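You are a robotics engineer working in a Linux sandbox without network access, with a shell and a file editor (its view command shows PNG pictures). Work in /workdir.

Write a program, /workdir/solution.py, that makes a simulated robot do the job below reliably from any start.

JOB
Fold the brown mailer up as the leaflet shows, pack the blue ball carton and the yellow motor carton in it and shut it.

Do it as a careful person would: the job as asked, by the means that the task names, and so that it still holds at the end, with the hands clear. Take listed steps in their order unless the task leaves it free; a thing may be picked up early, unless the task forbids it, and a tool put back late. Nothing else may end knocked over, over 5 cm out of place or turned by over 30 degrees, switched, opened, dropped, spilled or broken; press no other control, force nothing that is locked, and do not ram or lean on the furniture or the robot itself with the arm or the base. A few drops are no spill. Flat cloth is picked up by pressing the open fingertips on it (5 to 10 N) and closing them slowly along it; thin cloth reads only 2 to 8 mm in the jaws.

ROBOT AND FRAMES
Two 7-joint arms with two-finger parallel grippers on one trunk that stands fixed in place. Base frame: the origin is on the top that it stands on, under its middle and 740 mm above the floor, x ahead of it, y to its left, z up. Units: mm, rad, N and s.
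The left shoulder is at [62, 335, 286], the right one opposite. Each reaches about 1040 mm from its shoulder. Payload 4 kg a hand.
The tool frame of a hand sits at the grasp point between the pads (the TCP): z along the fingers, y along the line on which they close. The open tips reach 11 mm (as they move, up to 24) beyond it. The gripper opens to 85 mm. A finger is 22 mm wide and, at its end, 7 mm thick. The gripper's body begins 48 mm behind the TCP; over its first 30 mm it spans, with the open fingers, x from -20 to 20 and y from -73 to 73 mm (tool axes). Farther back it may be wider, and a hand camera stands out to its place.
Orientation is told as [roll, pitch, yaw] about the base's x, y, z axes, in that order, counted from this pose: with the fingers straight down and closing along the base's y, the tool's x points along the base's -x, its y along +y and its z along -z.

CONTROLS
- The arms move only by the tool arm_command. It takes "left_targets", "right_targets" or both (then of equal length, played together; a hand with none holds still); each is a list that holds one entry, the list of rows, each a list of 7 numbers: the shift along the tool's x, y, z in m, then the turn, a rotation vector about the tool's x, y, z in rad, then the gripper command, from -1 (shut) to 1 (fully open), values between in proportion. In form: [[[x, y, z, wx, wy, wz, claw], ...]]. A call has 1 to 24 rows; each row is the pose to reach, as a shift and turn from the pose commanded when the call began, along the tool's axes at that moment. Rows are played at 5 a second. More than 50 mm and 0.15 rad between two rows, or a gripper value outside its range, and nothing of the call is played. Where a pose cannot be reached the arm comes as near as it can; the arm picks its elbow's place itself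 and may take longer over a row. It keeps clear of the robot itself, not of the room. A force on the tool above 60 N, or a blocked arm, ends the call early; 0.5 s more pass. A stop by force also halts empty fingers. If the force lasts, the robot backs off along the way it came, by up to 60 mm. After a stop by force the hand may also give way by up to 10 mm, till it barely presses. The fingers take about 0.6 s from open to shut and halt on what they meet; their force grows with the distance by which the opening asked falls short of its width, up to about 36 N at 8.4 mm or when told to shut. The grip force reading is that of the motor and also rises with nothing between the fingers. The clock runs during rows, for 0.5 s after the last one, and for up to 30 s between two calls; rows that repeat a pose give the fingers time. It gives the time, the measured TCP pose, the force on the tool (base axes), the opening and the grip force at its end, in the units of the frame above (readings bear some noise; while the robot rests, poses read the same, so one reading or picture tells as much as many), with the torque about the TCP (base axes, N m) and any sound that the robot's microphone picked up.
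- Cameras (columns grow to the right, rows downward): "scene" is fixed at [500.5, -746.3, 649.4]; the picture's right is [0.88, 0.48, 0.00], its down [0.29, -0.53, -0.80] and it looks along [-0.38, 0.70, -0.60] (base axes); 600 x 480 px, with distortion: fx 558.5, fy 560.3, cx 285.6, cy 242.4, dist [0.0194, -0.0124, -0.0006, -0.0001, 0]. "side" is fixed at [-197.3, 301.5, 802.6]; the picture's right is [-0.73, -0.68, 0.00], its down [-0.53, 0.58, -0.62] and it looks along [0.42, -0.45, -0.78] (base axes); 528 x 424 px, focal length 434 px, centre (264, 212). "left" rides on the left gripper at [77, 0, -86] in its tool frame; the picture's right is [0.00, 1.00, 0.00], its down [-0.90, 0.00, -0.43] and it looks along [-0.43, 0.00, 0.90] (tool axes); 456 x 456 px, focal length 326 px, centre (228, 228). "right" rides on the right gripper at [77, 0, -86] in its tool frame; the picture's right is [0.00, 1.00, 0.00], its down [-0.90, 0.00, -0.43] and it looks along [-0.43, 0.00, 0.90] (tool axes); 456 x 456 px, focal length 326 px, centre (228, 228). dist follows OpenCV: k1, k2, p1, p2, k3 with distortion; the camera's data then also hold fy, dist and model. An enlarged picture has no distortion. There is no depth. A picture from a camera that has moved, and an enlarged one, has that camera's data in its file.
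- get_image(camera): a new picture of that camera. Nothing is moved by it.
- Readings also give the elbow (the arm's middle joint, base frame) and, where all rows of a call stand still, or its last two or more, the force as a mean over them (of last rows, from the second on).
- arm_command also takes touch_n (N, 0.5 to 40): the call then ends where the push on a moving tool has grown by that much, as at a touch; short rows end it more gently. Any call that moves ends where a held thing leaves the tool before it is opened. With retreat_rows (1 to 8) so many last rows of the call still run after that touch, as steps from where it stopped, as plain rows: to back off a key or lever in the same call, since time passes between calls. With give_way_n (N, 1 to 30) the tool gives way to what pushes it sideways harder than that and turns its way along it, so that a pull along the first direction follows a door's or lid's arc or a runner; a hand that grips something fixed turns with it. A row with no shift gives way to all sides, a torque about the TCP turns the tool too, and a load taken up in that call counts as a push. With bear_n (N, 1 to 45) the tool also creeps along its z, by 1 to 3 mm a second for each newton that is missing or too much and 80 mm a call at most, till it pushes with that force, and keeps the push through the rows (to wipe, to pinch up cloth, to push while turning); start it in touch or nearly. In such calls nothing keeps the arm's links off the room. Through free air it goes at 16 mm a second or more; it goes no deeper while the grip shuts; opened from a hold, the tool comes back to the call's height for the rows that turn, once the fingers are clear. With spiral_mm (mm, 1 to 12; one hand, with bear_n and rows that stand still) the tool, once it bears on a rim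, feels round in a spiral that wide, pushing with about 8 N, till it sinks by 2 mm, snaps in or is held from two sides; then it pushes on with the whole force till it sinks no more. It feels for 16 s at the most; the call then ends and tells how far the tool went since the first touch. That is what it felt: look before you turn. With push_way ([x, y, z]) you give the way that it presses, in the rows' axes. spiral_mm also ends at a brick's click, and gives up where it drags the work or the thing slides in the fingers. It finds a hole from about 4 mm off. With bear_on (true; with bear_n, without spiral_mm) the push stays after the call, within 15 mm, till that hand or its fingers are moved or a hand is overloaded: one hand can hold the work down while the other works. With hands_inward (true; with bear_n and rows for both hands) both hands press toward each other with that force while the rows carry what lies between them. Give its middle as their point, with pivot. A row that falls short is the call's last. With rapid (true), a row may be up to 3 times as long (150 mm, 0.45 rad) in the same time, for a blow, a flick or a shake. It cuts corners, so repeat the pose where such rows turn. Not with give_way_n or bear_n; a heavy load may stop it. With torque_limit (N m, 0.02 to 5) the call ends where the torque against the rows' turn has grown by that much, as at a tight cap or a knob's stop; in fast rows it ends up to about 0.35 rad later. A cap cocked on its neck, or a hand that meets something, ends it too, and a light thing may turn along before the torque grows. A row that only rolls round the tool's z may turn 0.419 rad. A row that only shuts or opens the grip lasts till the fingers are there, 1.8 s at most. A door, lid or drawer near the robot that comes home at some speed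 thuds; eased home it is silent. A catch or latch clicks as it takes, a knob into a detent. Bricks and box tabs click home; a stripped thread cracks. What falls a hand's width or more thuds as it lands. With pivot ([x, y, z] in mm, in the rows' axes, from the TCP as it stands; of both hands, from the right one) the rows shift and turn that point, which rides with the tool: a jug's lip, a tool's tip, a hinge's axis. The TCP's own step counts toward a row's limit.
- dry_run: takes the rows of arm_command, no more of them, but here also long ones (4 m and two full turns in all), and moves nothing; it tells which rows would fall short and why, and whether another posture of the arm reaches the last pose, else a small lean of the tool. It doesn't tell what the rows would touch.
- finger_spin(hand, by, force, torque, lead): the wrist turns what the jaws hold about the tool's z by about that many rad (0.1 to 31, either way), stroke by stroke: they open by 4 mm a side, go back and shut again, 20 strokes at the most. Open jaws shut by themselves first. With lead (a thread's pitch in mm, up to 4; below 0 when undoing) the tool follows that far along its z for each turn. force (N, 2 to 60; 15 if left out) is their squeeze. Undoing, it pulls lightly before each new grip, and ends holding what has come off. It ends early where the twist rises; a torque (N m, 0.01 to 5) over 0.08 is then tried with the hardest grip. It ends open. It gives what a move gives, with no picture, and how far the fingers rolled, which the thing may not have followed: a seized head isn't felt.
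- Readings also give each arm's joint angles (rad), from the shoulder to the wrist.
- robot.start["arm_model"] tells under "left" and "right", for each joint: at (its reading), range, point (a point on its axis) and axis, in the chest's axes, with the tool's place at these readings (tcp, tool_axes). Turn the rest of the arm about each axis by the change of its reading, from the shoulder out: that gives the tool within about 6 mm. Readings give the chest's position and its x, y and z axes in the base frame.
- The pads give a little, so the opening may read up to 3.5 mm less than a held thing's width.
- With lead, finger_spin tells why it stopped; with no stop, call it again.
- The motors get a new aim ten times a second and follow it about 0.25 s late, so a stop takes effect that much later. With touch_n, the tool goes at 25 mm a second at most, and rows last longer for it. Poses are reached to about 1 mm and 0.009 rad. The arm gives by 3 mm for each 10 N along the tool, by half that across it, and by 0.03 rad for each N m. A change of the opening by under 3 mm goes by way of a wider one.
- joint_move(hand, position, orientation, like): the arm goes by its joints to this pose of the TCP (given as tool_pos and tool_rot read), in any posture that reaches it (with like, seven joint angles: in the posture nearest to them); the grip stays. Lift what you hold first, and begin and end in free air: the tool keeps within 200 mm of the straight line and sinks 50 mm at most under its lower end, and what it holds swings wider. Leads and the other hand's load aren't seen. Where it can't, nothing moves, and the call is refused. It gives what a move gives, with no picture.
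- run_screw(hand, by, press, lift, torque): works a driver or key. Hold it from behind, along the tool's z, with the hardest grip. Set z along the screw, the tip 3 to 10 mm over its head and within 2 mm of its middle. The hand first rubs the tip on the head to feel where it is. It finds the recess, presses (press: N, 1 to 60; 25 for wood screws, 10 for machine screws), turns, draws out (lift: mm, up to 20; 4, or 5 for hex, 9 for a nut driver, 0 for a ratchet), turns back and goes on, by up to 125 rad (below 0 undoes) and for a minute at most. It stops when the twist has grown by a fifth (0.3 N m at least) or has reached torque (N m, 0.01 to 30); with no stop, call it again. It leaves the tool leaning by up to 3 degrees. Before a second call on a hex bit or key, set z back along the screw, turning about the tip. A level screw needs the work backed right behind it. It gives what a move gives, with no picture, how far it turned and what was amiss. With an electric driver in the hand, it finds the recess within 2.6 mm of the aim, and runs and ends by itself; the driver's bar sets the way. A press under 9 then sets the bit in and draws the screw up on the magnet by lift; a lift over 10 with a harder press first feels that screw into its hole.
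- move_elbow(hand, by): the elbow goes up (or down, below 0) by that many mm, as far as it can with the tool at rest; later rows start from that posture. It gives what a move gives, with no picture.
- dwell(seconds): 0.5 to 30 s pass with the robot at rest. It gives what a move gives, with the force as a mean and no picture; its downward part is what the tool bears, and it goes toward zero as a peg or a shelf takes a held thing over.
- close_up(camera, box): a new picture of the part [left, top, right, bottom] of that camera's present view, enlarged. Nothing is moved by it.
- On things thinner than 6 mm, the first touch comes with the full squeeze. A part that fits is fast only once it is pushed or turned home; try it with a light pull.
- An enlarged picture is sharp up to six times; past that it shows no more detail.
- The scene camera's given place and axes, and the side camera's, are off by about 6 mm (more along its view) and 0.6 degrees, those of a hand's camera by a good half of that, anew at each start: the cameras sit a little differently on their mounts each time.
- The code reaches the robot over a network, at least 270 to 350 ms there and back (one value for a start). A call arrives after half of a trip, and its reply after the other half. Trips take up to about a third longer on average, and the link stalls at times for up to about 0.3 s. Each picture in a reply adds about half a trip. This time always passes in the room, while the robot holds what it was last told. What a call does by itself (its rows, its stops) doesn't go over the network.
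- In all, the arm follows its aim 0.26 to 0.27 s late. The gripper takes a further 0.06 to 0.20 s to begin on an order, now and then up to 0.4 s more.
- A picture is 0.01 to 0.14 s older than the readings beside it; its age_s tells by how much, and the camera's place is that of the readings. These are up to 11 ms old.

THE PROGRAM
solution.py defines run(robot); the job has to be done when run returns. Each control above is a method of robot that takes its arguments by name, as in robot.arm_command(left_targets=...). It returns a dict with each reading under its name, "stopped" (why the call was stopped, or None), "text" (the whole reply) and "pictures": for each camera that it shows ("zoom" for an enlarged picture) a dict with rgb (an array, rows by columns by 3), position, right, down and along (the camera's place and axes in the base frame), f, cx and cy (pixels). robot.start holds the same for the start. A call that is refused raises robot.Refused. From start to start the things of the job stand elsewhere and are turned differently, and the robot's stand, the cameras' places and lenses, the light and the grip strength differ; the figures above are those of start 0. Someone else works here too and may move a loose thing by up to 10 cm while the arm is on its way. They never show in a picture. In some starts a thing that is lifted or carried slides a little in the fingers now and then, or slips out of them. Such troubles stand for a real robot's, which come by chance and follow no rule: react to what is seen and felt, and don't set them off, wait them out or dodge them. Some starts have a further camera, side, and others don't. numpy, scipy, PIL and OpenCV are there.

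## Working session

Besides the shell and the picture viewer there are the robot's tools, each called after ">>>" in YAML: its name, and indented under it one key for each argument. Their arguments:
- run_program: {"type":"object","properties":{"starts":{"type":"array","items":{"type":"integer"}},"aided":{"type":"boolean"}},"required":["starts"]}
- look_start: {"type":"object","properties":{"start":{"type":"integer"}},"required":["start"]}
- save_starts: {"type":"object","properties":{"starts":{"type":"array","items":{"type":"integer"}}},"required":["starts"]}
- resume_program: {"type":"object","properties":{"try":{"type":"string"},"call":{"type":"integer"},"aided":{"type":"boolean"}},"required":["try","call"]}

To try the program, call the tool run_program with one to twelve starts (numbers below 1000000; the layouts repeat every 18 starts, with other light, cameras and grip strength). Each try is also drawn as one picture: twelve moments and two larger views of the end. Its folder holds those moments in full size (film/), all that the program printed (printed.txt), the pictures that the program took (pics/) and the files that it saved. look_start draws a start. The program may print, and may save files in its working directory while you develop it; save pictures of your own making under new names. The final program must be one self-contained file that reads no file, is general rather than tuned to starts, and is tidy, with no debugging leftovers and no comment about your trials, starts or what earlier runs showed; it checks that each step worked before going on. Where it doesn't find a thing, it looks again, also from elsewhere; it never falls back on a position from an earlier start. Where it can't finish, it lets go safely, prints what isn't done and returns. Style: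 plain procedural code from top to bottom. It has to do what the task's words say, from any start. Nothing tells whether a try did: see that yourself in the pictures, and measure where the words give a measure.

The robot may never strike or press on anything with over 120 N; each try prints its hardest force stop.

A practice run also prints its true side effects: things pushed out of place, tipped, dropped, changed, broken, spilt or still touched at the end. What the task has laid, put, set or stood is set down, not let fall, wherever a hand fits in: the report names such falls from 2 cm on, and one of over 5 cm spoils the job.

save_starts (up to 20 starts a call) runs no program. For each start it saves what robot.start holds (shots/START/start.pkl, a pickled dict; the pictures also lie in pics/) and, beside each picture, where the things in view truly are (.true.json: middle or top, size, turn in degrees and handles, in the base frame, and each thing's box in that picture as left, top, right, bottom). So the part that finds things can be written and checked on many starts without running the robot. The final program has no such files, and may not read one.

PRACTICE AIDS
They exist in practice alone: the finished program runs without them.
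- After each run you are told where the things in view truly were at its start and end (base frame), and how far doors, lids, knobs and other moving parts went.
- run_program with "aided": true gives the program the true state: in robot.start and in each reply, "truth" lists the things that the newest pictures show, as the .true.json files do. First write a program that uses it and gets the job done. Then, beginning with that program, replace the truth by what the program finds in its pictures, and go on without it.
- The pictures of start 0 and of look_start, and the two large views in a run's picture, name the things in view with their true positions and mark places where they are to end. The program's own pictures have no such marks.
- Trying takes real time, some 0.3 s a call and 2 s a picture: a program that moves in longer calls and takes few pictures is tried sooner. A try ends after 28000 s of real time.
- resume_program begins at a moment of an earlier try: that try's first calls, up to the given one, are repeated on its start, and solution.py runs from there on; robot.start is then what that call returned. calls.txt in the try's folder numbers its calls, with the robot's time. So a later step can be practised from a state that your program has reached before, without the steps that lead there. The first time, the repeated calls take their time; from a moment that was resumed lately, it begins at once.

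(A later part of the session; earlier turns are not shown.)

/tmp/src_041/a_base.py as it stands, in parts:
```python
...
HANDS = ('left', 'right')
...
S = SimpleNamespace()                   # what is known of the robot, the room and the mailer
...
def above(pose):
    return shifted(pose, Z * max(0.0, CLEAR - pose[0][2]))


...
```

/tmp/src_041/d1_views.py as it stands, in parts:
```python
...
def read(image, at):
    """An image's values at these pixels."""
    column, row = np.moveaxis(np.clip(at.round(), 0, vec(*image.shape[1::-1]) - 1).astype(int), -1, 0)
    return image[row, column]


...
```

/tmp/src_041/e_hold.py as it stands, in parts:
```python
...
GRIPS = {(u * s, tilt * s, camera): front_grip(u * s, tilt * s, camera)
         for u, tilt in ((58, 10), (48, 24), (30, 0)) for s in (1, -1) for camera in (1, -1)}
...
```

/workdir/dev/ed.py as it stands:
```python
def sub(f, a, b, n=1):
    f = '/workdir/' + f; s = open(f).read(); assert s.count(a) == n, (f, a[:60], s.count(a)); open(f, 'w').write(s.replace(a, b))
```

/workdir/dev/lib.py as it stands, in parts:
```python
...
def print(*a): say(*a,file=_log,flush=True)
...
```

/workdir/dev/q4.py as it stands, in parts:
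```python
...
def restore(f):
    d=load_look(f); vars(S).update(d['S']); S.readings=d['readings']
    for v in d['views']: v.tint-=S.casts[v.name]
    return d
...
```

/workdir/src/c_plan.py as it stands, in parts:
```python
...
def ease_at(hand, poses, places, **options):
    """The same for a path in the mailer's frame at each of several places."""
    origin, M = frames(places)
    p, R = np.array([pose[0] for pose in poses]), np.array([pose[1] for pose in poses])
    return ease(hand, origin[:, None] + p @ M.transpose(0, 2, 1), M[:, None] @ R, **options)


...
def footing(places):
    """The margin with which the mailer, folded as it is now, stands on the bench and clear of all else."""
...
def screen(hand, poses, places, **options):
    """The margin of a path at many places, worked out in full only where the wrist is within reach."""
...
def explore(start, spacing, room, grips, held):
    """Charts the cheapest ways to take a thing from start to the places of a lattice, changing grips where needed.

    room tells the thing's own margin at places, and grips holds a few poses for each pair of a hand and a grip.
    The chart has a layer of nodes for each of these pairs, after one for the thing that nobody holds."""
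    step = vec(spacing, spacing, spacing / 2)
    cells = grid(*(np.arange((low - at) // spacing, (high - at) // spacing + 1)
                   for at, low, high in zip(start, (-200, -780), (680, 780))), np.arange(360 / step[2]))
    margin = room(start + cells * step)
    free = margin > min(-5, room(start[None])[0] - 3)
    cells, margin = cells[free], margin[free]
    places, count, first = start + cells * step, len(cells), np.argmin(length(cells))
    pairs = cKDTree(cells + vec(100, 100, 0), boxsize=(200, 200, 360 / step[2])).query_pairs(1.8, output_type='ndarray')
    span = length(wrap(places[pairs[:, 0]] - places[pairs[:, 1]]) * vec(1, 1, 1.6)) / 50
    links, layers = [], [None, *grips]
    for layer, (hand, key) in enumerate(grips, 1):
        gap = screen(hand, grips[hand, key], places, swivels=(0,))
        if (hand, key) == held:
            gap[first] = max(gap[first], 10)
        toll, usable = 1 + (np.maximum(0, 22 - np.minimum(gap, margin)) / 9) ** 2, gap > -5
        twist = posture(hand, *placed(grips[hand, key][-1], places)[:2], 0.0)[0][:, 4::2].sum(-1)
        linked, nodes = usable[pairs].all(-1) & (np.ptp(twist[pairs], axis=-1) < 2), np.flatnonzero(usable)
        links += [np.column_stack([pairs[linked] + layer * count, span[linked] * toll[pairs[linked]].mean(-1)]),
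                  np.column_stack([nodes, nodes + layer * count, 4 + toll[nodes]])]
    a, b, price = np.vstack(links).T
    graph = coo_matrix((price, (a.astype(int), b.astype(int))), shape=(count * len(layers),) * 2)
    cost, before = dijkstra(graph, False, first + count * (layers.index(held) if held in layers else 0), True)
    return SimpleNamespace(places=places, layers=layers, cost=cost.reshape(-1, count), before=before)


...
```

View /workdir/runs/044_start83/film.png

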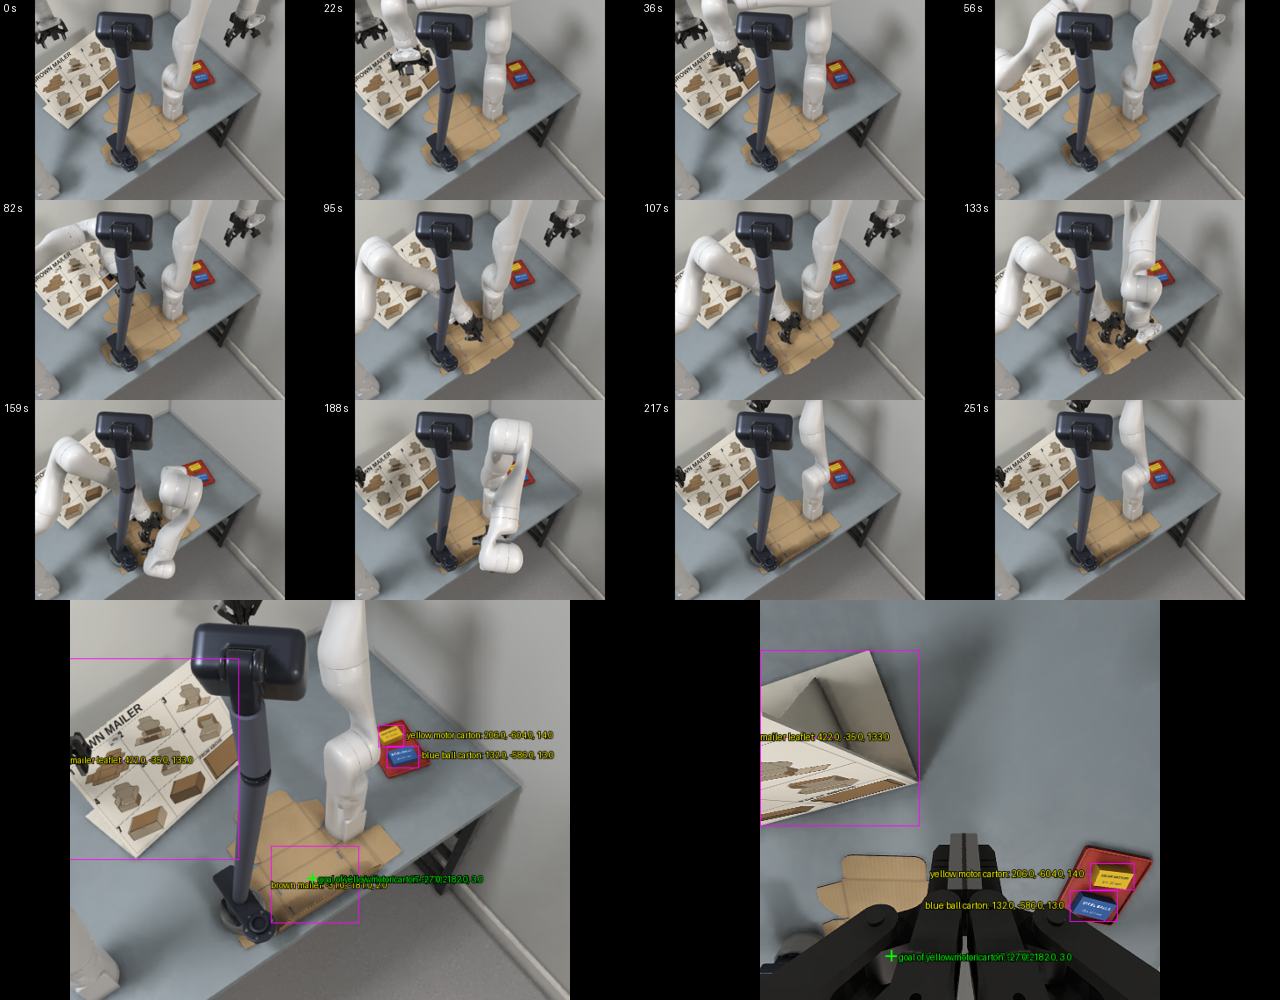

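```bash
cd /workdir; cat > /tmp/q30.py <<'E'
exec(open('/workdir/dev/q4.py').read())
d=restore('runs/044_start83/look006.pkl')
print(S.place, S.folds['front'], footing(S.place[None]))
grips = {(hand, key): [above(grip), grip] for hand in HANDS for key, grip in GRIPS.items()}
for (h,k),g in grips.items():
    print(h,k,[ease_at(h,g,S.place[None],swivels=(s,))[0].round() for s in (0,-20,20,40)], screen(h,g,np.array([(-54,-181,-91.6)]),swivels=(0,)))
for sp in (30,18):
    chart=explore(S.place, sp, footing, grips, (None,None))
    print(sp, np.isfinite(chart.cost).sum(1))
    r=np.isfinite(chart.cost[0]); print(chart.places[r][:20], footing(chart.places[r])[:20])
E
python /tmp/q30.py
```

```text
[ -30.6 -181.   -92. ] 82.07340319150909 [32.8]
left (58, 10, 1) [array([-32.]), array([-97.]), array([3.]), array([-0.])] [-45.2]
left (58, 10, -1) [array([-32.]), array([-97.]), array([3.]), array([-83.])] [-45.2]
left (-58, -10, 1) [array([-74.]), array([-198.]), array([-46.]), array([-35.])] [-90.]
left (-58, -10, -1) [array([-74.]), array([-198.]), array([-46.]), array([-44.])] [-90.]
left (48, 24, 1) [array([-69.]), array([-75.]), array([-73.]), array([-80.])] [-43.6]
left (48, 24, -1) [array([-69.]), array([-75.]), array([-73.]), array([-80.])] [-43.6]
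left (-48, -24, 1) [array([-173.]), array([-177.]), array([-177.]), array([-181.])] [-163.8]
left (-48, -24, -1) [array([-173.]), array([-177.]), array([-177.]), array([-181.])] [-163.8]
left (30, 0, 1) [array([-29.]), array([-72.]), array([14.]), array([37.])] [-40.4]
left (30, 0, -1) [array([-29.]), array([-72.]), array([14.]), array([32.])] [-40.4]
left (-30, 0, 1) [array([-44.]), array([-109.]), array([-3.]), array([12.])] [-60.6]
left (-30, 0, -1) [array([-44.]), array([-109.]), array([-3.]), array([4.])] [-60.6]
right (58, 10, 1) [array([-84.]), array([-88.]), array([-88.]), array([-92.])] [-64.]
right (58, 10, -1) [array([-84.]), array([-88.]), array([-88.]), array([-92.])] [-64.]
right (-58, -10, 1) [array([-27.]), array([-48.]), array([-31.]), array([-35.])] [-24.7]
right (-58, -10, -1) [array([-36.]), array([-40.]), array([-40.]), array([-44.])] [-29.4]
right (48, 24, 1) [array([-91.]), array([-95.]), array([-95.]), array([-99.])] [-69.9]
right (48, 24, -1) [array([-91.]), array([-95.]), array([-95.]), array([-99.])] [-69.9]
right (-48, -24, 1) [array([-173.]), array([-177.]), array([-177.]), array([-81.])] [-73.2]
right (-48, -24, -1) [array([-173.]), array([-177.]), array([-177.]), array([-81.])] [-73.2]
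right (30, 0, 1) [array([-49.]), array([-53.]), array([-53.]), array([-57.])] [-31.6]
right (30, 0, -1) [array([-49.]), array([-53.]), array([-53.]), array([-57.])] [-31.6]
right (-30, 0, 1) [array([-9.]), array([-41.]), array([-13.]), array([-17.])] [5.]
right (-30, 0, -1) [array([-9.]), array([-13.]), array([-13.]), array([-17.])] [5.]
30 [1 0 0 0 0 0 0 0 0 0 0 0 0 0 0 0 0 0 0 0 0 0 0 0 0]
[[ -30.6 -181.   -92. ]] [32.8]
18 [1 0 0 0 0 0 0 0 0 0 0 0 0 0 0 0 0 0 0 0 0 0 0 0 0]
[[ -30.6 -181.   -92. ]] [32.8]
```

```bash
cd /workdir; python - <<'E'
import sys; sys.path.insert(0,'dev')
from ed import sub
sub('src/c_plan.py', """        toll, usable = 1 + (np.maximum(0, 22 - np.minimum(gap, margin)) / 9) ** 2, gap > -5
""", """        toll = 1 + (np.maximum(0, 22 - np.minimum(gap, margin)) / 9) ** 2 + 5 * np.maximum(0, -5 - gap)
        usable = gap > -16
""")
E
python /tmp/q30.py | tail -8 | cut -c1-200; for r in 82 81; do echo == $r; grep -n 'raise_front\|look00[2-9]\|back_off\|mounts' runs/044_start$r/log.txt | sed 's/ q\[[^]]*\]//' | cut -c1-210 | grep -v 'joint\|rise\|>approach ' | head -40; done
```

```text
 [-102.6 -433.   -11. ]
 [-102.6 -433.    -2. ]
 [-102.6 -433.     7. ]
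 [-102.6 -415.   -74. ]
 [-102.6 -415.   -65. ]
 [-102.6 -415.   -56. ]
 [-102.6 -415.   -47. ]
 [-102.6 -415.   -38. ]] [ 4.6 -3.  -2.6  4.5 -3.2  4.3  4.3  4.3 -3.3  4.1  4.1  4.1 -3.9  4.1 -3.5  4.   4.   4.  -3.5 -0.4]
== 82
20:  mounts {'scene': [-0.7, -0.9, 3.3, -0.0, 0.2, -0.5, -0.4, 0.4], 'right': [-0.2, -2.2, 1.5, -0.2, 0.2, 0.4, 0.3, 1.1], 'left': [-0.4, 1.7, 0.4, 0.1, 0.1, -0.1, 0.0, -1.7], 'side': [0.7, -0.1, 1.2, 0.1, -0.1
27:  look002 ['sc', 'si', 'le', 'ri'] 435/443 doubt 0.4 0.8s [-0.9  1.4 -0.3] {}
29:#44 91/104 arm_c raise_front>bear_down>touch_card r tip[ 4 28  8] F[-1.8  0.3  0.8] w80.3  @275,163,73 stopped in row 7 (right hand): the force on the tool changed by as much as was asked; the  
30:#45 93/106 arm_c raise_front>bear_down>press r tip[ 5 28  7] F[-5.  -1.5 29.7] w86.4  @275,163,73  
33:#48 106/118 arm_c raise_front l tip[  31 -117   27] F[  2.2 -10.6   0.3] w0.0 front=25 @272,166,74  
34:#49 110/123 arm_c raise_front l tip[ 31 -85  53] F[-0.2 -0.7 -0.6] w0.0 front=12 @272,166,74  
35:#50 115/127 arm_c raise_front l tip[  30 -113   10] F[-0.2 -4.   0.9] w0.0 front=7 @272,166,74  
36:#51 119/132 arm_c raise_front l tip[ 30 -22  25] F[-0.1 -0.4  0.3] w0.0 front=9 @272,166,74  
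37:#52 123/136 dwell raise_front>wait front=9 @272,166,74  
38:#53 126/140 arm_c raise_front l tip[  31 -108   43] F[ 0.   0.3 -0.2] w0.0 front=9 @272,166,73  
40:#55 130/144 arm_c raise_front>let_go r tip[ 5 27 20] F[1.1 0.8 1.1] w80.7 front=9 @272,166,73 stopped in row 3 (right hand): the held thing left the tool; the commanded pose is now the 
41:#56 130/145 arm_c raise_front>let_go r tip[ 5 28 53] F[-0.  -0.6  0.1] w80.7 front=9 @272,166,73  
43:  look003 ['sc', 'si', 'le', 'ri'] 473/478 doubt 0.4 0.8s [-0.5  1.3  0.5] {}
45:  look004 ['sc', 'si', 'le', 'ri', 'le'] 621/630 doubt 0.3 2.4s [-0.4  1.2  0.5] {}
47:  look005 ['sc', 'si', 'le', 'ri', 'le', 'ri'] 772/785 doubt 0.2 3.6s [-0.3  1.2  0.5] {}
48:!! back_off Failed('a fold has sprung back')
51:  look006 ['sc', 'si', 'le', 'ri'] 391/400 doubt 0.4 9.7s [-0.4  1.4  0.4] {}
55:  look007 ['sc', 'si', 'le', 'ri'] 437/456 doubt 0.4 0.2s [-0.3  1.6  0.6] {}
57:#79 183/201 arm_c raise_front>bear_down>touch_card r tip[ 4 28  8] F[0.4 0.  0.4] w80.7 front=9 @272,166,73 stopped in row 8 (right hand): the force on the tool changed by as much as was asked; the  
58:#80 184/203 arm_c raise_front>bear_down>press r tip[ 6 28  7] F[-3.9 -0.8 30.1] w86.4 front=9 @272,166,73  
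61:#83 197/215 arm_c raise_front l tip[  29 -115   26] F[ 1.8 -6.9  0.1] w0.0 front=36 @272,167,74  
62:#84 201/220 arm_c raise_front l tip[ 29 -85  52] F[-0.2 -2.8 -1.4] w0.0 front=72 @271,167,74  
63:#85 207/224 arm_c raise_front l tip[  29 -111    9] F[0.7 0.2 0.5] w0.0 front=34 @272,167,74  
64:#86 213/228 arm_c raise_front l tip[ 29 -25  29] F[-0.3 -5.2  8.3] w0.0 front=140 +fe=-8 -fe=-8 @272,167,74  
65:#87 220/233 dwell raise_front>wait front=141 +fe=-13 -fe=-13 @271,167,74  
66:#88 226/237 arm_c raise_front l tip[  30 -109   43] F[ 0.5 -0.4 -0.1] w0.0 front=82 @271,167,74  
68:#90 231/241 arm_c raise_front>let_go r tip[ 4 28 19] F[ 0.7 -0.5  2.1] w78.9 front=82 @271,167,74 stopped in row 3 (right hand): the held thing left the tool; the commanded pose is now the 
69:#91 232/242 arm_c raise_front>let_go r tip[ 5 29 54] F[-0.1 -0.6 -0.7] w82.9 front=82 @271,167,74  
71:  look008 ['sc', 'si', 'le', 'ri'] 475/480 doubt 0.4 0.5s [-0.7  1.  -0.3] {}
72:== raise_front rt=238 front=82 @271,167,74
77:  look009 ['sc', 'si', 'le', 'ri'] 446/457 doubt 0.4 0.2s [-0.2  1.5 -0.2] {}
283:!! back_off Blocked('the left hand did not get through (stopped in row 1 (left hand): the held thing left the tool; the commanded pose is now the measured one)')
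284:#334 855/787 arm_c back_off>back_off l tip[287 143 150] F[-0.6 -1.   0.2] w26.4 front=90 back=86 +fe=90 +be=89 +o=90 +t=88 +i=91 -fe=90 -be=89 -o=90 -t=92 -i=87 @353,264,88  
413:!! back_off None
== 81
19:  mounts {'scene': [0.2, -1.7, -0.9, -0.0, -0.0, 0.6, -0.0, 0.1], 'right': [1.0, 4.0, -3.9, 0.1, 0.2, 0.0, 0.4, 0.7], 'left': [-0.4, -0.5, -1.9, -0.0, 0.3, 0.2, -0.3, -0.8], 'side': [-0.5, -0.2, 0.0, 0.1, 0.
28:  look002 ['sc', 'si', 'le', 'ri'] 290/299 doubt 0.6 1.0s [1.4 1.  0.2] {}
34:  look003 ['sc', 'si', 'le', 'ri'] 313/324 doubt 0.6 0.6s [0.7 1.4 0.2] {}
38:  look004 ['sc', 'si', 'ri'] 305/314 doubt 0.7 0.2s [1.2 1.6 0.1] {}
40:#57 122/134 arm_c raise_front>bear_down>touch_card r tip[ 9 36  7] F[0.1 1.1 0.2] w80.6  @160,148,51 stopped in row 8 (right hand): the force on the tool changed by as much as was asked; the  
41:#58 124/136 arm_c raise_front>bear_down>press r tip[10 37  7] F[-4.5 -3.1 30.6] w86.5  @160,148,51  
44:#61 138/150 arm_c raise_front l tip[  30 -112   26] F[-0.2  0.4  0.6] w0.0  @158,151,51  
45:#62 142/154 arm_c raise_front l tip[ 30 -84  53] F[-0.5 -0.2  0.7] w0.0  @158,151,51  
46:#63 147/160 arm_c raise_front l tip[  29 -113   10] F[ 0.3 -0.2 -0.3] w0.0  @158,151,51  
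47:#64 151/164 arm_c raise_front l tip[ 31 -23  24] F[ 0.3 -0.   0.2] w0.0  @158,151,51  
48:#65 155/169 dwell raise_front>wait  @158,151,51  
49:#66 158/173 arm_c raise_front l tip[  30 -109   43] F[-0.3 -0.4 -0.3] w0.0  @158,151,51  
51:#68 162/178 arm_c raise_front>let_go r tip[ 9 36 24] F[0.6 0.  0.9] w80.4  @158,151,51 stopped in row 3 (right hand): the held thing left the tool; the commanded pose is now the 
52:#69 163/179 arm_c raise_front>let_go r tip[10 35 53] F[1.2 0.4 0.3] w80.4  @158,151,51  
54:  look005 ['sc', 'si', 'le', 'ri'] 383/392 doubt 0.5 1.8s [1.2 0.6 0.3] {}
56:  look006 ['sc', 'si', 'le', 'ri', 'le'] 488/500 doubt 0.3 2.1s [1.1 0.7 0.3] {}
58:  look007 ['sc', 'si', 'le', 'ri', 'le', 'ri'] 612/627 doubt 0.3 3.4s [1.3 0.7 0.3] {}
59:!! back_off Failed('a fold has sprung back')
62:  look008 ['sc', 'si', 'le'] 198/208 doubt 0.4 5.6s [1.6 1.1 0.3] {}
66:  look009 ['sc', 'si', 'ri'] 343/351 doubt 0.4 0.2s [1.7 0.6 0.3] {}
68:#90 210/232 arm_c raise_front>bear_down>touch_card r tip[ 4 29  7] F[0.5 0.4 0.5] w80.4  @158,151,51 stopped in row 9 (right hand): the force on the tool changed by as much as was asked; the  
69:#91 212/235 arm_c raise_front>bear_down>press r tip[ 6 29  7] F[-3.6 -3.9 30.5] w86.1  @158,151,51  
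72:#94 227/249 arm_c raise_front l tip[ -30 -116   25] F[ 0.4 -7.9 -1.8] w0.0 front=24 @156,154,51  
73:#95 233/253 arm_c raise_front l tip[-30 -89  54] F[-1.2 -4.8  3.2] w0.0 front=63 @156,154,51  
74:#96 241/259 arm_c raise_front l tip[ -31 -113    9] F[-0.   0.5  0.6] w0.0 front=30 @156,154,51  
75:#97 249/263 arm_c raise_front l tip[-28 -25  28] F[ 0.8 -1.7  6.4] w0.0 front=137 +fe=-4 -fe=-4 @156,154,51  
76:#98 256/268 dwell raise_front>wait front=137 +fe=-5 -fe=-5 @156,154,51  
77:#99 262/272 arm_c raise_front l tip[ -30 -108   43] F[-0.7  0.4 -1.4] w0.0 front=80 @156,154,51  
79:#101 269/276 arm_c raise_front>let_go r tip[ 5 28 21] F[-0.1  0.3  0.8] w80.5 front=80 @156,153,51 stopped in row 3 (right hand): the held thing left the tool; the commanded pose is now the 
80:#102 270/278 arm_c raise_front>let_go r tip[ 4 27 55] F[-0.2 -0.3  0.3] w80.5 front=80 @156,153,51  
83:== raise_front rt=276 front=80 @156,153,51
187:!! back_off Blocked('the right hand did not get through')
500:!! back_off None
```

```bash
cd /workdir; for d in runs/044_start* runs/042_start*; do echo -n "$(basename $d) "; grep 'raise_front [lr] tip\|raise_front>enter>approach' $d/log.txt | sed 's/ q\[[^]]*\]//' | awk '/raise_front [lr] tip/{ if(!p){print prev " || " $0}; p=1; next} {p=0; prev=$0}' | sed 's/#[0-9]* [0-9]*\/[0-9]* arm_c raise_front\(>enter>approach\)\?//g' | cut -c1-200; done; sed -n 1,40p runs/044_start81/calls.txt | head -0; grep -n '' runs/044_start81/calls.txt | sed -n 60,63p | cut -c1-400
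```

```text
044_start72  r tip[  31 -135    7] F[ 0.8 -0.3 -1. ] w0.2  @229,-193,63   ||  r tip[  32 -118   27] F[ -3.4 -18.    2.8] w0.2 front=26 @228,-193,63  
044_start74  l tip[  30 -135    8] F[ 0.7 -0.5  0.3] w0.3  @249,201,85   ||  l tip[  30 -118   27] F[ 2.3 -9.5  0.4] w0.3 front=28 @248,201,85  
044_start75  r tip[  32 -137    7] F[-0.   0.3  0.7] w0.1  @236,-146,106   ||  r tip[  31 -118   27] F[ -0.9 -11.1   0.7] w0.1 front=26 @236,-146,106  
044_start76  r tip[  27 -136    7] F[0.2 1.4 0.3] w0.1  @223,-62,72   ||  r tip[  31 -118   26] F[  0.4 -14.    1.3] w0.1 front=25 @223,-61,72  
044_start77  l tip[ -30 -134    9] F[-0.1  0.1  0.8] w0.1  @230,211,99   ||  l tip[ -30 -118   26] F[  1.3 -10.4   1. ] w0.1 front=25 @229,211,99  
044_start78  r tip[  29 -137    8] F[0.1 0.1 0.4] w0.1  @240,-170,39   ||  r tip[  30 -118   28] F[ -2.7 -17.3   4.2] w0.1 front=29 @239,-169,39  
044_start81  l tip[  30 -138    8] F[-0.1  0.2 -0.2] w0.0  @160,148,51   ||  l tip[  30 -112   26] F[-0.2  0.4  0.6] w0.0  @158,151,51  
 l tip[ -32 -136   10] F[ 0.2 -0.4  0.3] w0.0  @158,151,51   ||  l tip[ -30 -116   25] F[ 0.4 -7.9 -1.8] w0.0 front=24 @156,154,51  
044_start82  l tip[  29 -134    8] F[0.4 0.4 0.1] w0.0  @275,163,73   ||  l tip[  31 -117   27] F[  2.2 -10.6   0.3] w0.0 front=25 @272,166,74  
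 l tip[  29 -134    8] F[-0.1 -0.2 -1.1] w0.0 front=9 @272,166,73   ||  l tip[  29 -115   26] F[ 1.8 -6.9  0.1] w0.0 front=36 @272,167,74  
044_start83  r tip[ -28 -138    8] F[ 0.  -0.6  1. ] w0.0  @-33,-181,-91   ||  r tip[ -32 -117   28] F[ 0.5 -9.9  1.6] w0.0 front=27 @-31,-181,-92  
044_start85  r tip[  31 -136    8] F[ 0.6  0.6 -0.5] w0.1  @211,-149,44   ||  r tip[  32 -117   26] F[  0.2 -12.    0.8] w0.1 front=27 @211,-147,45  
044_start86  r tip[  29 -135    9] F[ 0.2  0.6 -0.4] w0.0  @219,-203,96   ||  r tip[  31 -116   27] F[-1.3 -9.5 -1.1] w0.0 front=26 @216,-205,96  
044_start87  r tip[ -28 -136    8] F[-0.8  0.1  0.1] w0.0  @-56,-181,-91   ||  r tip[ -31 -118   26] F[  1.3 -11.7   0.4] w0.0 front=28 @-54,-181,-92  
042_start55  r tip[  29 -135   10] F[-0.6  0.6 -0.6] w0.1  @246,-104,81   ||  r tip[  31 -118   27] F[ -0.7 -12.3   0.6] w0.1 front=26 @244,-104,82  
042_start58  r tip[  29 -138    6] F[-0.7  0.1 -0.3] w0.0  @223,-62,72   ||  r tip[  31 -118   27] F[ -2.3 -12.1   2.3] w0.0 front=26 @223,-61,73  
042_start60  r tip[  29 -135   10] F[ 0.6 -0.6  0.6] w0.2  @229,-174,38   ||  r tip[  31 -118   27] F[ -2.  -18.7   4.7] w0.2 front=28 @229,-173,39  
042_start61  l tip[  31 -137    8] F[-0.1  0.  -0.1] w0.3  @266,202,96   ||  l tip[  31 -118   27] F[  2.6 -10.6  -0.4] w0.3 front=28 @265,202,96  
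042_start62  r tip[  30 -134    8] F[ 0.4  0.1 -0.6] w0.1  @260,-197,85   ||  r tip[  30 -118   28] F[ -2.9 -11.1   0.6] w0.1 front=29 @260,-198,85  
042_start63  l tip[  27 -135    8] F[0.  0.3 0.2] w0.2  @160,148,51   ||  l tip[  30 -109   25] F[-0.1 -0.5  0.7] w0.2  @158,151,52  
 l tip[ -30 -137   10] F[-0.6 -0.7 -0.7] w0.2  @158,151,52   ||  l tip[ -31 -116   27] F[ 1.  -8.8 -0.7] w0.2 front=27 @156,154,51  
042_start65  r tip[ -31 -136    9] F[ 0.3  0.5 -0.3] w0.0  @-54,-182,-91   ||  r tip[ -33 -118   27] F[ 0.9 -8.4  0.6] w0.0 front=27 @-54,-182,-92  
042_start66  r tip[  30 -134    9] F[-0.2 -1.1  0.6] w0.0  @223,-202,99   ||  r tip[  31 -118   26] F[ -2.3 -11.2   0.2] w0.0 front=26 @222,-203,99  
042_start67  r tip[  31 -133    8] F[ 0.  -0.3 -0.5] w0.0  @222,-172,44   ||  r tip[  32 -116   28] F[ -1.6 -16.2   3.9] w0.0 front=29 @222,-171,44  
042_start69  r tip[ -31 -135    8] F[0.1 0.3 0.8] w0.2  @-58,-182,-91   ||  r tip[ -31 -118   27] F[  4.6 -12.6   1. ] w0.2 front=28 @-57,-182,-91  
042_start70  r tip[  30 -134    9] F[0.2 0.1 0. ] w0.1  @273,-153,77   ||  r tip[  30 -118   28] F[ -1.5 -13.5   1.5] w0.1 front=28 @273,-153,77  
042_start71  r tip[  30 -137    8] F[ 0.6  0.9 -0.6] w0.1  @297,-142,73   ||  r tip[  30 -119   27] F[ -1.2 -12.    1.5] w0.1 front=26 @297,-142,73  
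60:60 143.7 s arm_command
61:61 149.9 s arm_command
62:62 154.5 s arm_command
63:63 159.7 s arm_command
```

```bash
cd /workdir; sed -n 180,200p runs/044_start81/log.txt | cut -c1-330; echo; sed -n 272,300p runs/044_start82/log.txt | sed 's/ q\[[^]]*\]//; s/front=.*@/@/' | cut -c1-230; echo; grep -n -B8 -A16 'back_off Bl' runs/044_start87/log.txt | sed 's/ q\[[^]]*\]//; s/front=.*@/@/' | cut -c1-230
```

```text
#216 REFUSED joint_move right it found no way there; nothing moved
  detour right [ 0.3 -0.7  0.3  1.8  0.3  2.   0.1] [ 0.2 -0.   0.4  1.7  0.   1.7  0. ] [ 0.5  0.3  0.   1.4 -0.   1.4  0. ] [ 293. -363.  375.]
#217 540/534 joint park>travel>swing_to r tip[399 234 400] F[-0.3 -0.3  0.3] w30.1 q[ 0.1 -0.2  0.5  1.7  0.3  1.9  0.5] front=80 back=80 flap=-8 +be=-35 -fe=82 -be=85 @268,-22,-136  
#218 REFUSED joint_move right it found no way there; nothing moved
#219 541/536 joint park>travel>swing_to r tip[181 296 425] F[-0.2 -0.4 -0.5] w30.1 q[ 0.2 -0.1  0.3  1.5 -0.   1.8  0.3] front=80 back=80 flap=-8 +be=-35 -fe=82 -be=85 @268,-22,-136  
#220 REFUSED joint_move right it found no way there; nothing moved
#221 542/539 arm_c park>travel>swing_to r tip[ -3 201 337] F[2.7 4.7 3.1] w30.1 q[ 0.5  0.2  0.   1.5 -0.   1.5  0.1] front=80 back=80 flap=-8 +be=-35 -fe=82 -be=85 @268,-22,-136  ['right hand out of reach, approached as far as the arm can: row 6 (row 6: the arm would meet the other arm; short by 8.0 mm and 0.017 rad)']
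!! back_off Blocked('the right hand did not get through')
#222 544/542 joint park>travel>swing_to l tip[-210    6  316] F[-0.4  0.2 -0.6] w0.0 q[ 0.5  0.3  0.   1.4 -0.   1.4  0. ] front=80 back=80 flap=-8 +be=-35 -fe=82 -be=85 @268,-22,-136  
  look022 ['sc', 'si', 'le', 'ri'] 329/341 doubt 0.5 2.4s [ 0.9  1.8 -0.2] {}
  choose 1 0.2s [ 268.9  -20.2 -136.2] side 1 margin -213 score -13217 {'work': 'left', 'hold': 'right'} {'work': 0, 'hold': (-58, -10, -1)} {'work': 20.0, 'hold': 0.0}
  choose 3334 0.5s [268.9 -20.2 -46.2] side 1 margin 41 score 22 {'work': 'right', 'hold': 'left'} {'work': 0, 'hold': (-58, -10, 1)} {'work': 0.0, 'hold': 0.0}
#227 555/554 joint take_hold>approach>swing_to l tip[-58 -69 276] F[-0.7 -1.3 -0.3] w0.0 q[ 0.6  0.1 -0.1  1.8 -0.2  1.3  1.7] front=80 back=80 flap=-8 +be=-35 -fe=82 -be=85 @268,-22,-136  
  look023 ['sc', 'si', 'le', 'ri'] 305/315 doubt 0.6 0.2s [ 0.5  1.5 -0.2] {}
#232 560/558 arm_c slide>take_hold>approach l tip[-59 -67  83] F[0.8 0.9 0.8] w64.4 q[ 0.6  0.4 -0.2  2.2 -0.2  0.6  1.8] front=80 back=80 flap=-8 +be=-35 -fe=82 -be=85 @268,-22,-136  
#233 561/561 arm_c arrange_folded>slide>take_hold l tip[-60 -68  34] F[-0.3 -0.6  0.1] w64.4 q[ 0.6  0.5 -0.2  2.2 -0.2  0.4  1.8] front=80 back=80 flap=-8 +be=-35 -fe=82 -be=85 @268,-22,-136  
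#234 563/564 arm_c arrange_folded>slide>take_hold l tip[-59 -54  28] F[-0.4  0.1  1. ] w2.9 q[ 0.6  0.6 -0.2  2.2 -0.2  0.4  1.8] front=90 back=80 flap=-8 +be=-35 -fe=82 -be=85 @268,-21,-136  
#235 566/566 arm_c arrange_folded>slide>lead l tip[ -4 -80  28] F[ 0.  -0.1  1.5] w2.9 q[ 1.   0.5 -0.   2.4 -0.6  0.2  1.1] front=89 back=81 flap=-8 +be=-35 -fe=82 -be=85 @269,-21,-91  
#236 569/568 arm_c arrange_folded>slide>lead l tip[ 52 -57  28] F[ 0.2 -0.3 -0.3] w2.9 q[ 1.7  0.6  0.6  2.3 -0.8  0.3  0.4] front=90 back=81 flap=-8 +be=-35 -fe=82 -be=85 @271,-21,-46  
#237 571/570 move_ arrange_folded>slide>lead l tip[ 52 -57  28] F[ 0.2 -0.9 -0.8] w2.9 q[ 1.6  0.5  0.4  2.3 -0.6  0.2  0.2] front=90 back=81 flap=-8 +be=-35 -fe=82 -be=85 @271,-21,-46  ['left hand out of reach, approached as far as the arm can: row 1']
#238 572/571 arm_c arrange_folded>slide>lead l tip[ 52 -57  28] F[ 0.2 -0.6  3.7] w2.9 q[ 1.6  0.5  0.4  2.3 -0.6  0.3  0.2] front=90 back=81 flap=-8 +be=-35 -fe=82 -be=85 @271,-21,-46  

#323 841/762 joint find_carton>go_and_see>swing_to l tip[128 204 324] F[ 0.4 -0.6 -0.9] w51.5 @353,264,88  
  search yellow look030 5 [123.9 549.3 125.2] 40/49 doubt 3.2 ([125.0, 547.0, 14.0], 123.0, 0)
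  choose 1 0.0s [351.6 265.7  88.2] side 0 margin 45 score 35 {'work': 'left'} {'work': 0} {'work': 0.0}
#325 845/769 joint pick_up>travel>swing_to l tip[274 234 281] F[-0.2  0.4  0.1] w51.5 @353,264,88  
#326 846/771 arm_c move_carton>pick_up>travel l tip[273 235 149] F[ 0.4 -0.4  0.1] w56.6 @353,264,88  
#328 847/774 arm_c pack>move_carton>pick_up l tip[272 235  49] F[-0.1 -0.4  0.5] w56.6 @353,264,88  
#329 849/776 arm_c pack>move_carton>pick_up l tip[272 235  19] F[-0.6 -0.1  0.2] w56.6 @353,264,88  
#330 850/779 arm_c pack>move_carton>pick_up l tip[271 234  17] F[-0.8 -1.2  0.7] w36.1 @353,264,88  
#331 852/781 arm_c pack>move_carton>pick_up l tip[271 233 107] F[0.7 0.4 0.2] w36.1 @353,264,88  
#332 853/784 arm_c move_carton>carry>lead l tip[265 146 106] F[-0.1  0.4  0.1] w26.4 @353,264,88  
#333 854/785 arm_c move_carton>carry>lead l tip[265 146 106] F[-0.2 -0.1 -0.8] w26.4 @353,264,88 stopped in row 1 (left hand): the held thing left the tool; the commanded pose is now the  
!! back_off Blocked('the left hand did not get through (stopped in row 1 (left hand): the held thing left the tool; the commanded pose is now the measured one)')
#334 855/787 arm_c back_off>back_off l tip[287 143 150] F[-0.6 -1.   0.2] w26.4 @353,264,88  
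#335 856/788 arm_c back_off>back_off>rise l tip[288 143 279] F[-0.9 -0.1 -0.1] w26.4 @353,264,88  
  look031 ['sc', 'si', 'le'] 255/265 doubt 0.6 0.9s [-0.6  0.   0.4] {'-t': '85/92', '-i': '95/87'}
  search yellow look032 3 [205.  543.7  71.7] 31/33 doubt 3.6 ([208.0, 545.0, 18.0], 69.0, 6)
  choose 1 0.0s [352.4 264.   88.4] side 0 margin 0 score -56 {'work': 'left'} {'work': 0} {'work': 0.0}
  choose 5675 0.3s [322.4 234.  433.4] side 0 margin 45 score 24 {'work': 'left'} {'work': 0} {'work': 0.0}
#342 869/799 joint take_hold>approach>swing_to r tip[-48 -54 278] F[ 0.7 -0.6 -0.7] w29.9 @353,264,88  
  look033 ['sc', 'si', 'le', 'ri'] 408/413 doubt 0.4 0.1s [-0.9  1.4  0.1] {'-t': '85/92', '-i': '95/87'}
#347 875/804 arm_c slide>take_hold>approach r tip[-48 -55  78] F[ 0.2 -0.6  0.2] w34.0 @353,264,88  
#348 877/807 arm_c arrange_folded>slide>take_hold r tip[-47 -55  28] F[-0.5 -0.1  0.1] w34.0 @353,264,88  
#349 879/810 arm_c arrange_folded>slide>take_hold r tip[-47 -55  28] F[ 0.2 -0.5  0.1] w2.9 @353,264,88  
#350 883/811 arm_c arrange_folded>slide>lead r tip[-91 -12  27] F[0.6 0.2 1.7] w2.9 @322,234,74  
  look034 ['sc', 'si', 'le'] 233/239 doubt 0.7 0.1s [-1.5  1.2  0.7] {'-t': '85/92', '-i': '95/87'}
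#354 890/815 arm_c pack>let_go>set_grip r tip[-47 -56  27] F[ 1.1 -0.7 -0.2] w30.0 @323,233,73  
#355 891/816 arm_c pack>let_go r tip[-48 -55  79] F[ 0.   0.3 -1.3] w30.0 @323,233,73  
#356 892/818 arm_c pack>let_go>rise r tip[-49 -55 279] F[ 0.4 -0.1 -0.9] w30.0 @323,233,73  
#357 893/820 joint pick_up>travel>swing_to l tip[259 199 279] F[-0.2 -0.5 -0.8] w26.4 @323,233,73  

319-#365 898/828 arm_c pack>move_carton>pick_up r tip[-612 -540   13] F[-0.3  0.6 -0.3] w43.7 @351,282,42  
320-#366 900/830 arm_c pack>move_carton>pick_up r tip[-612 -538  103] F[ 0.2 -0.2 -1.9] w43.7 @351,282,42  
321-#367 902/832 arm_c move_carton>carry>lead r tip[-551 -471  103] F[-0.2 -1.1 -0.4] w43.7 @351,282,42  
322-#368 903/833 move_ move_carton>carry>lead r tip[-551 -471  103] F[-0.4 -0.  -1.1] w43.7 @351,282,42  ['right hand out of reach, approached as far as the arm can: row 1']
323-#369 905/835 arm_c move_carton>carry>lead r tip[-489 -410  104] F[ 0.4  0.2 -1. ] w43.7 @351,282,42  
324-#370 907/837 arm_c move_carton>carry>lead r tip[-428 -343  102] F[ 0.1  0.4 -1.7] w43.7 @351,282,42  
325-#371 908/839 arm_c move_carton>carry>lead r tip[-364 -280  101] F[-0.8  0.2  0.9] w33.8 @351,282,42  
326-#372 909/840 arm_c move_carton>carry>lead r tip[-364 -280  101] F[-0.4  0.2  0.2] w33.8 @351,282,42 stopped in row 1 (right hand): the held thing left the tool; the commanded pose is now the 
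327:!! back_off Blocked('the right hand did not get through (stopped in row 1 (right hand): the held thing left the tool; the commanded pose is now the measured one)')
328-#373 910/842 arm_c back_off>back_off r tip[-366 -259  146] F[ 0.1 -0.1  0.4] w33.8 @351,282,42  
329-#374 912/844 arm_c back_off>back_off>rise r tip[-368 -259  282] F[0.2 0.5 0. ] w33.8 @351,282,42  
330-#375 914/845 joint park>travel>swing_to l tip[226 143 317] F[ 0.2  0.1 -1. ] w30.1 @351,282,42  
331-  look034 ['sc', 'si', 'le'] 101/127 doubt 1.0 1.0s [ 0.3 -0.1 -0. ] {'+t': '85/94', '+i': '95/86', '-t': '85/93', '-i': '95/87'}
332-  search blue look035 3 [ 268.4 -209.9  117.4] 77/77 doubt 1.6 ([267.0, -210.0, 9.0], 118.0, 0)
333-  choose 1 0.1s [351.3 281.9  42. ] side 0 margin 0 score -56 {'work': 'left'} {'work': 0} {'work': -20.0}
334-  choose 6463 0.8s [321.3 311.9 387. ] side 0 margin 41 score 24 {'work': 'left'} {'work': 0} {'work': -20.0}
335-#382 928/854 joint park>travel>swing_to l tip[235 254 316] F[ 0.6 -0.1 -0.6] w30.1 @351,282,42  
336-#383 939/869 joint take_hold>approach>swing_to r tip[-49 -54 279] F[-0.5  0.5  0.1] w33.8 @351,282,42  
337-  look036 ['sc', 'si', 'le', 'ri'] 166/206 doubt 0.6 0.1s [ 0.7 -1.1  0.3] {'+t': '85/94', '+i': '95/86', '-t': '85/93', '-i': '95/87'}
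338-#388 944/874 arm_c slide>take_hold>approach r tip[-49 -57  79] F[-0.3 -0.1 -0.1] w33.8 @351,282,42  
339-#389 946/876 arm_c arrange_folded>slide>take_hold r tip[-50 -53  28] F[ 0.7 -0.9  0.2] w33.8 @351,282,42  
340-#390 949/879 arm_c arrange_folded>slide>take_hold r tip[-49 -53  28] F[ 0.  -0.3  0.2] w2.6 @351,282,42  
341-#391 953/880 arm_c arrange_folded>slide>lead r tip[-61   4  28] F[ 0.1 -0.2  2.9] w2.6 @324,313,27  
342-  look037 ['sc', 'si', 'le', 'ri'] 109/120 doubt 0.7 0.1s [ 0.2 -0.5 -0.1] {'+t': '85/94', '+i': '95/86', '-t': '85/93', '-i': '95/87'}
343-#396 962/884 arm_c pack>let_go>set_grip r tip[-50 -53  27] F[-0.4 -0.4  0.3] w30.1 @324,313,27  
```

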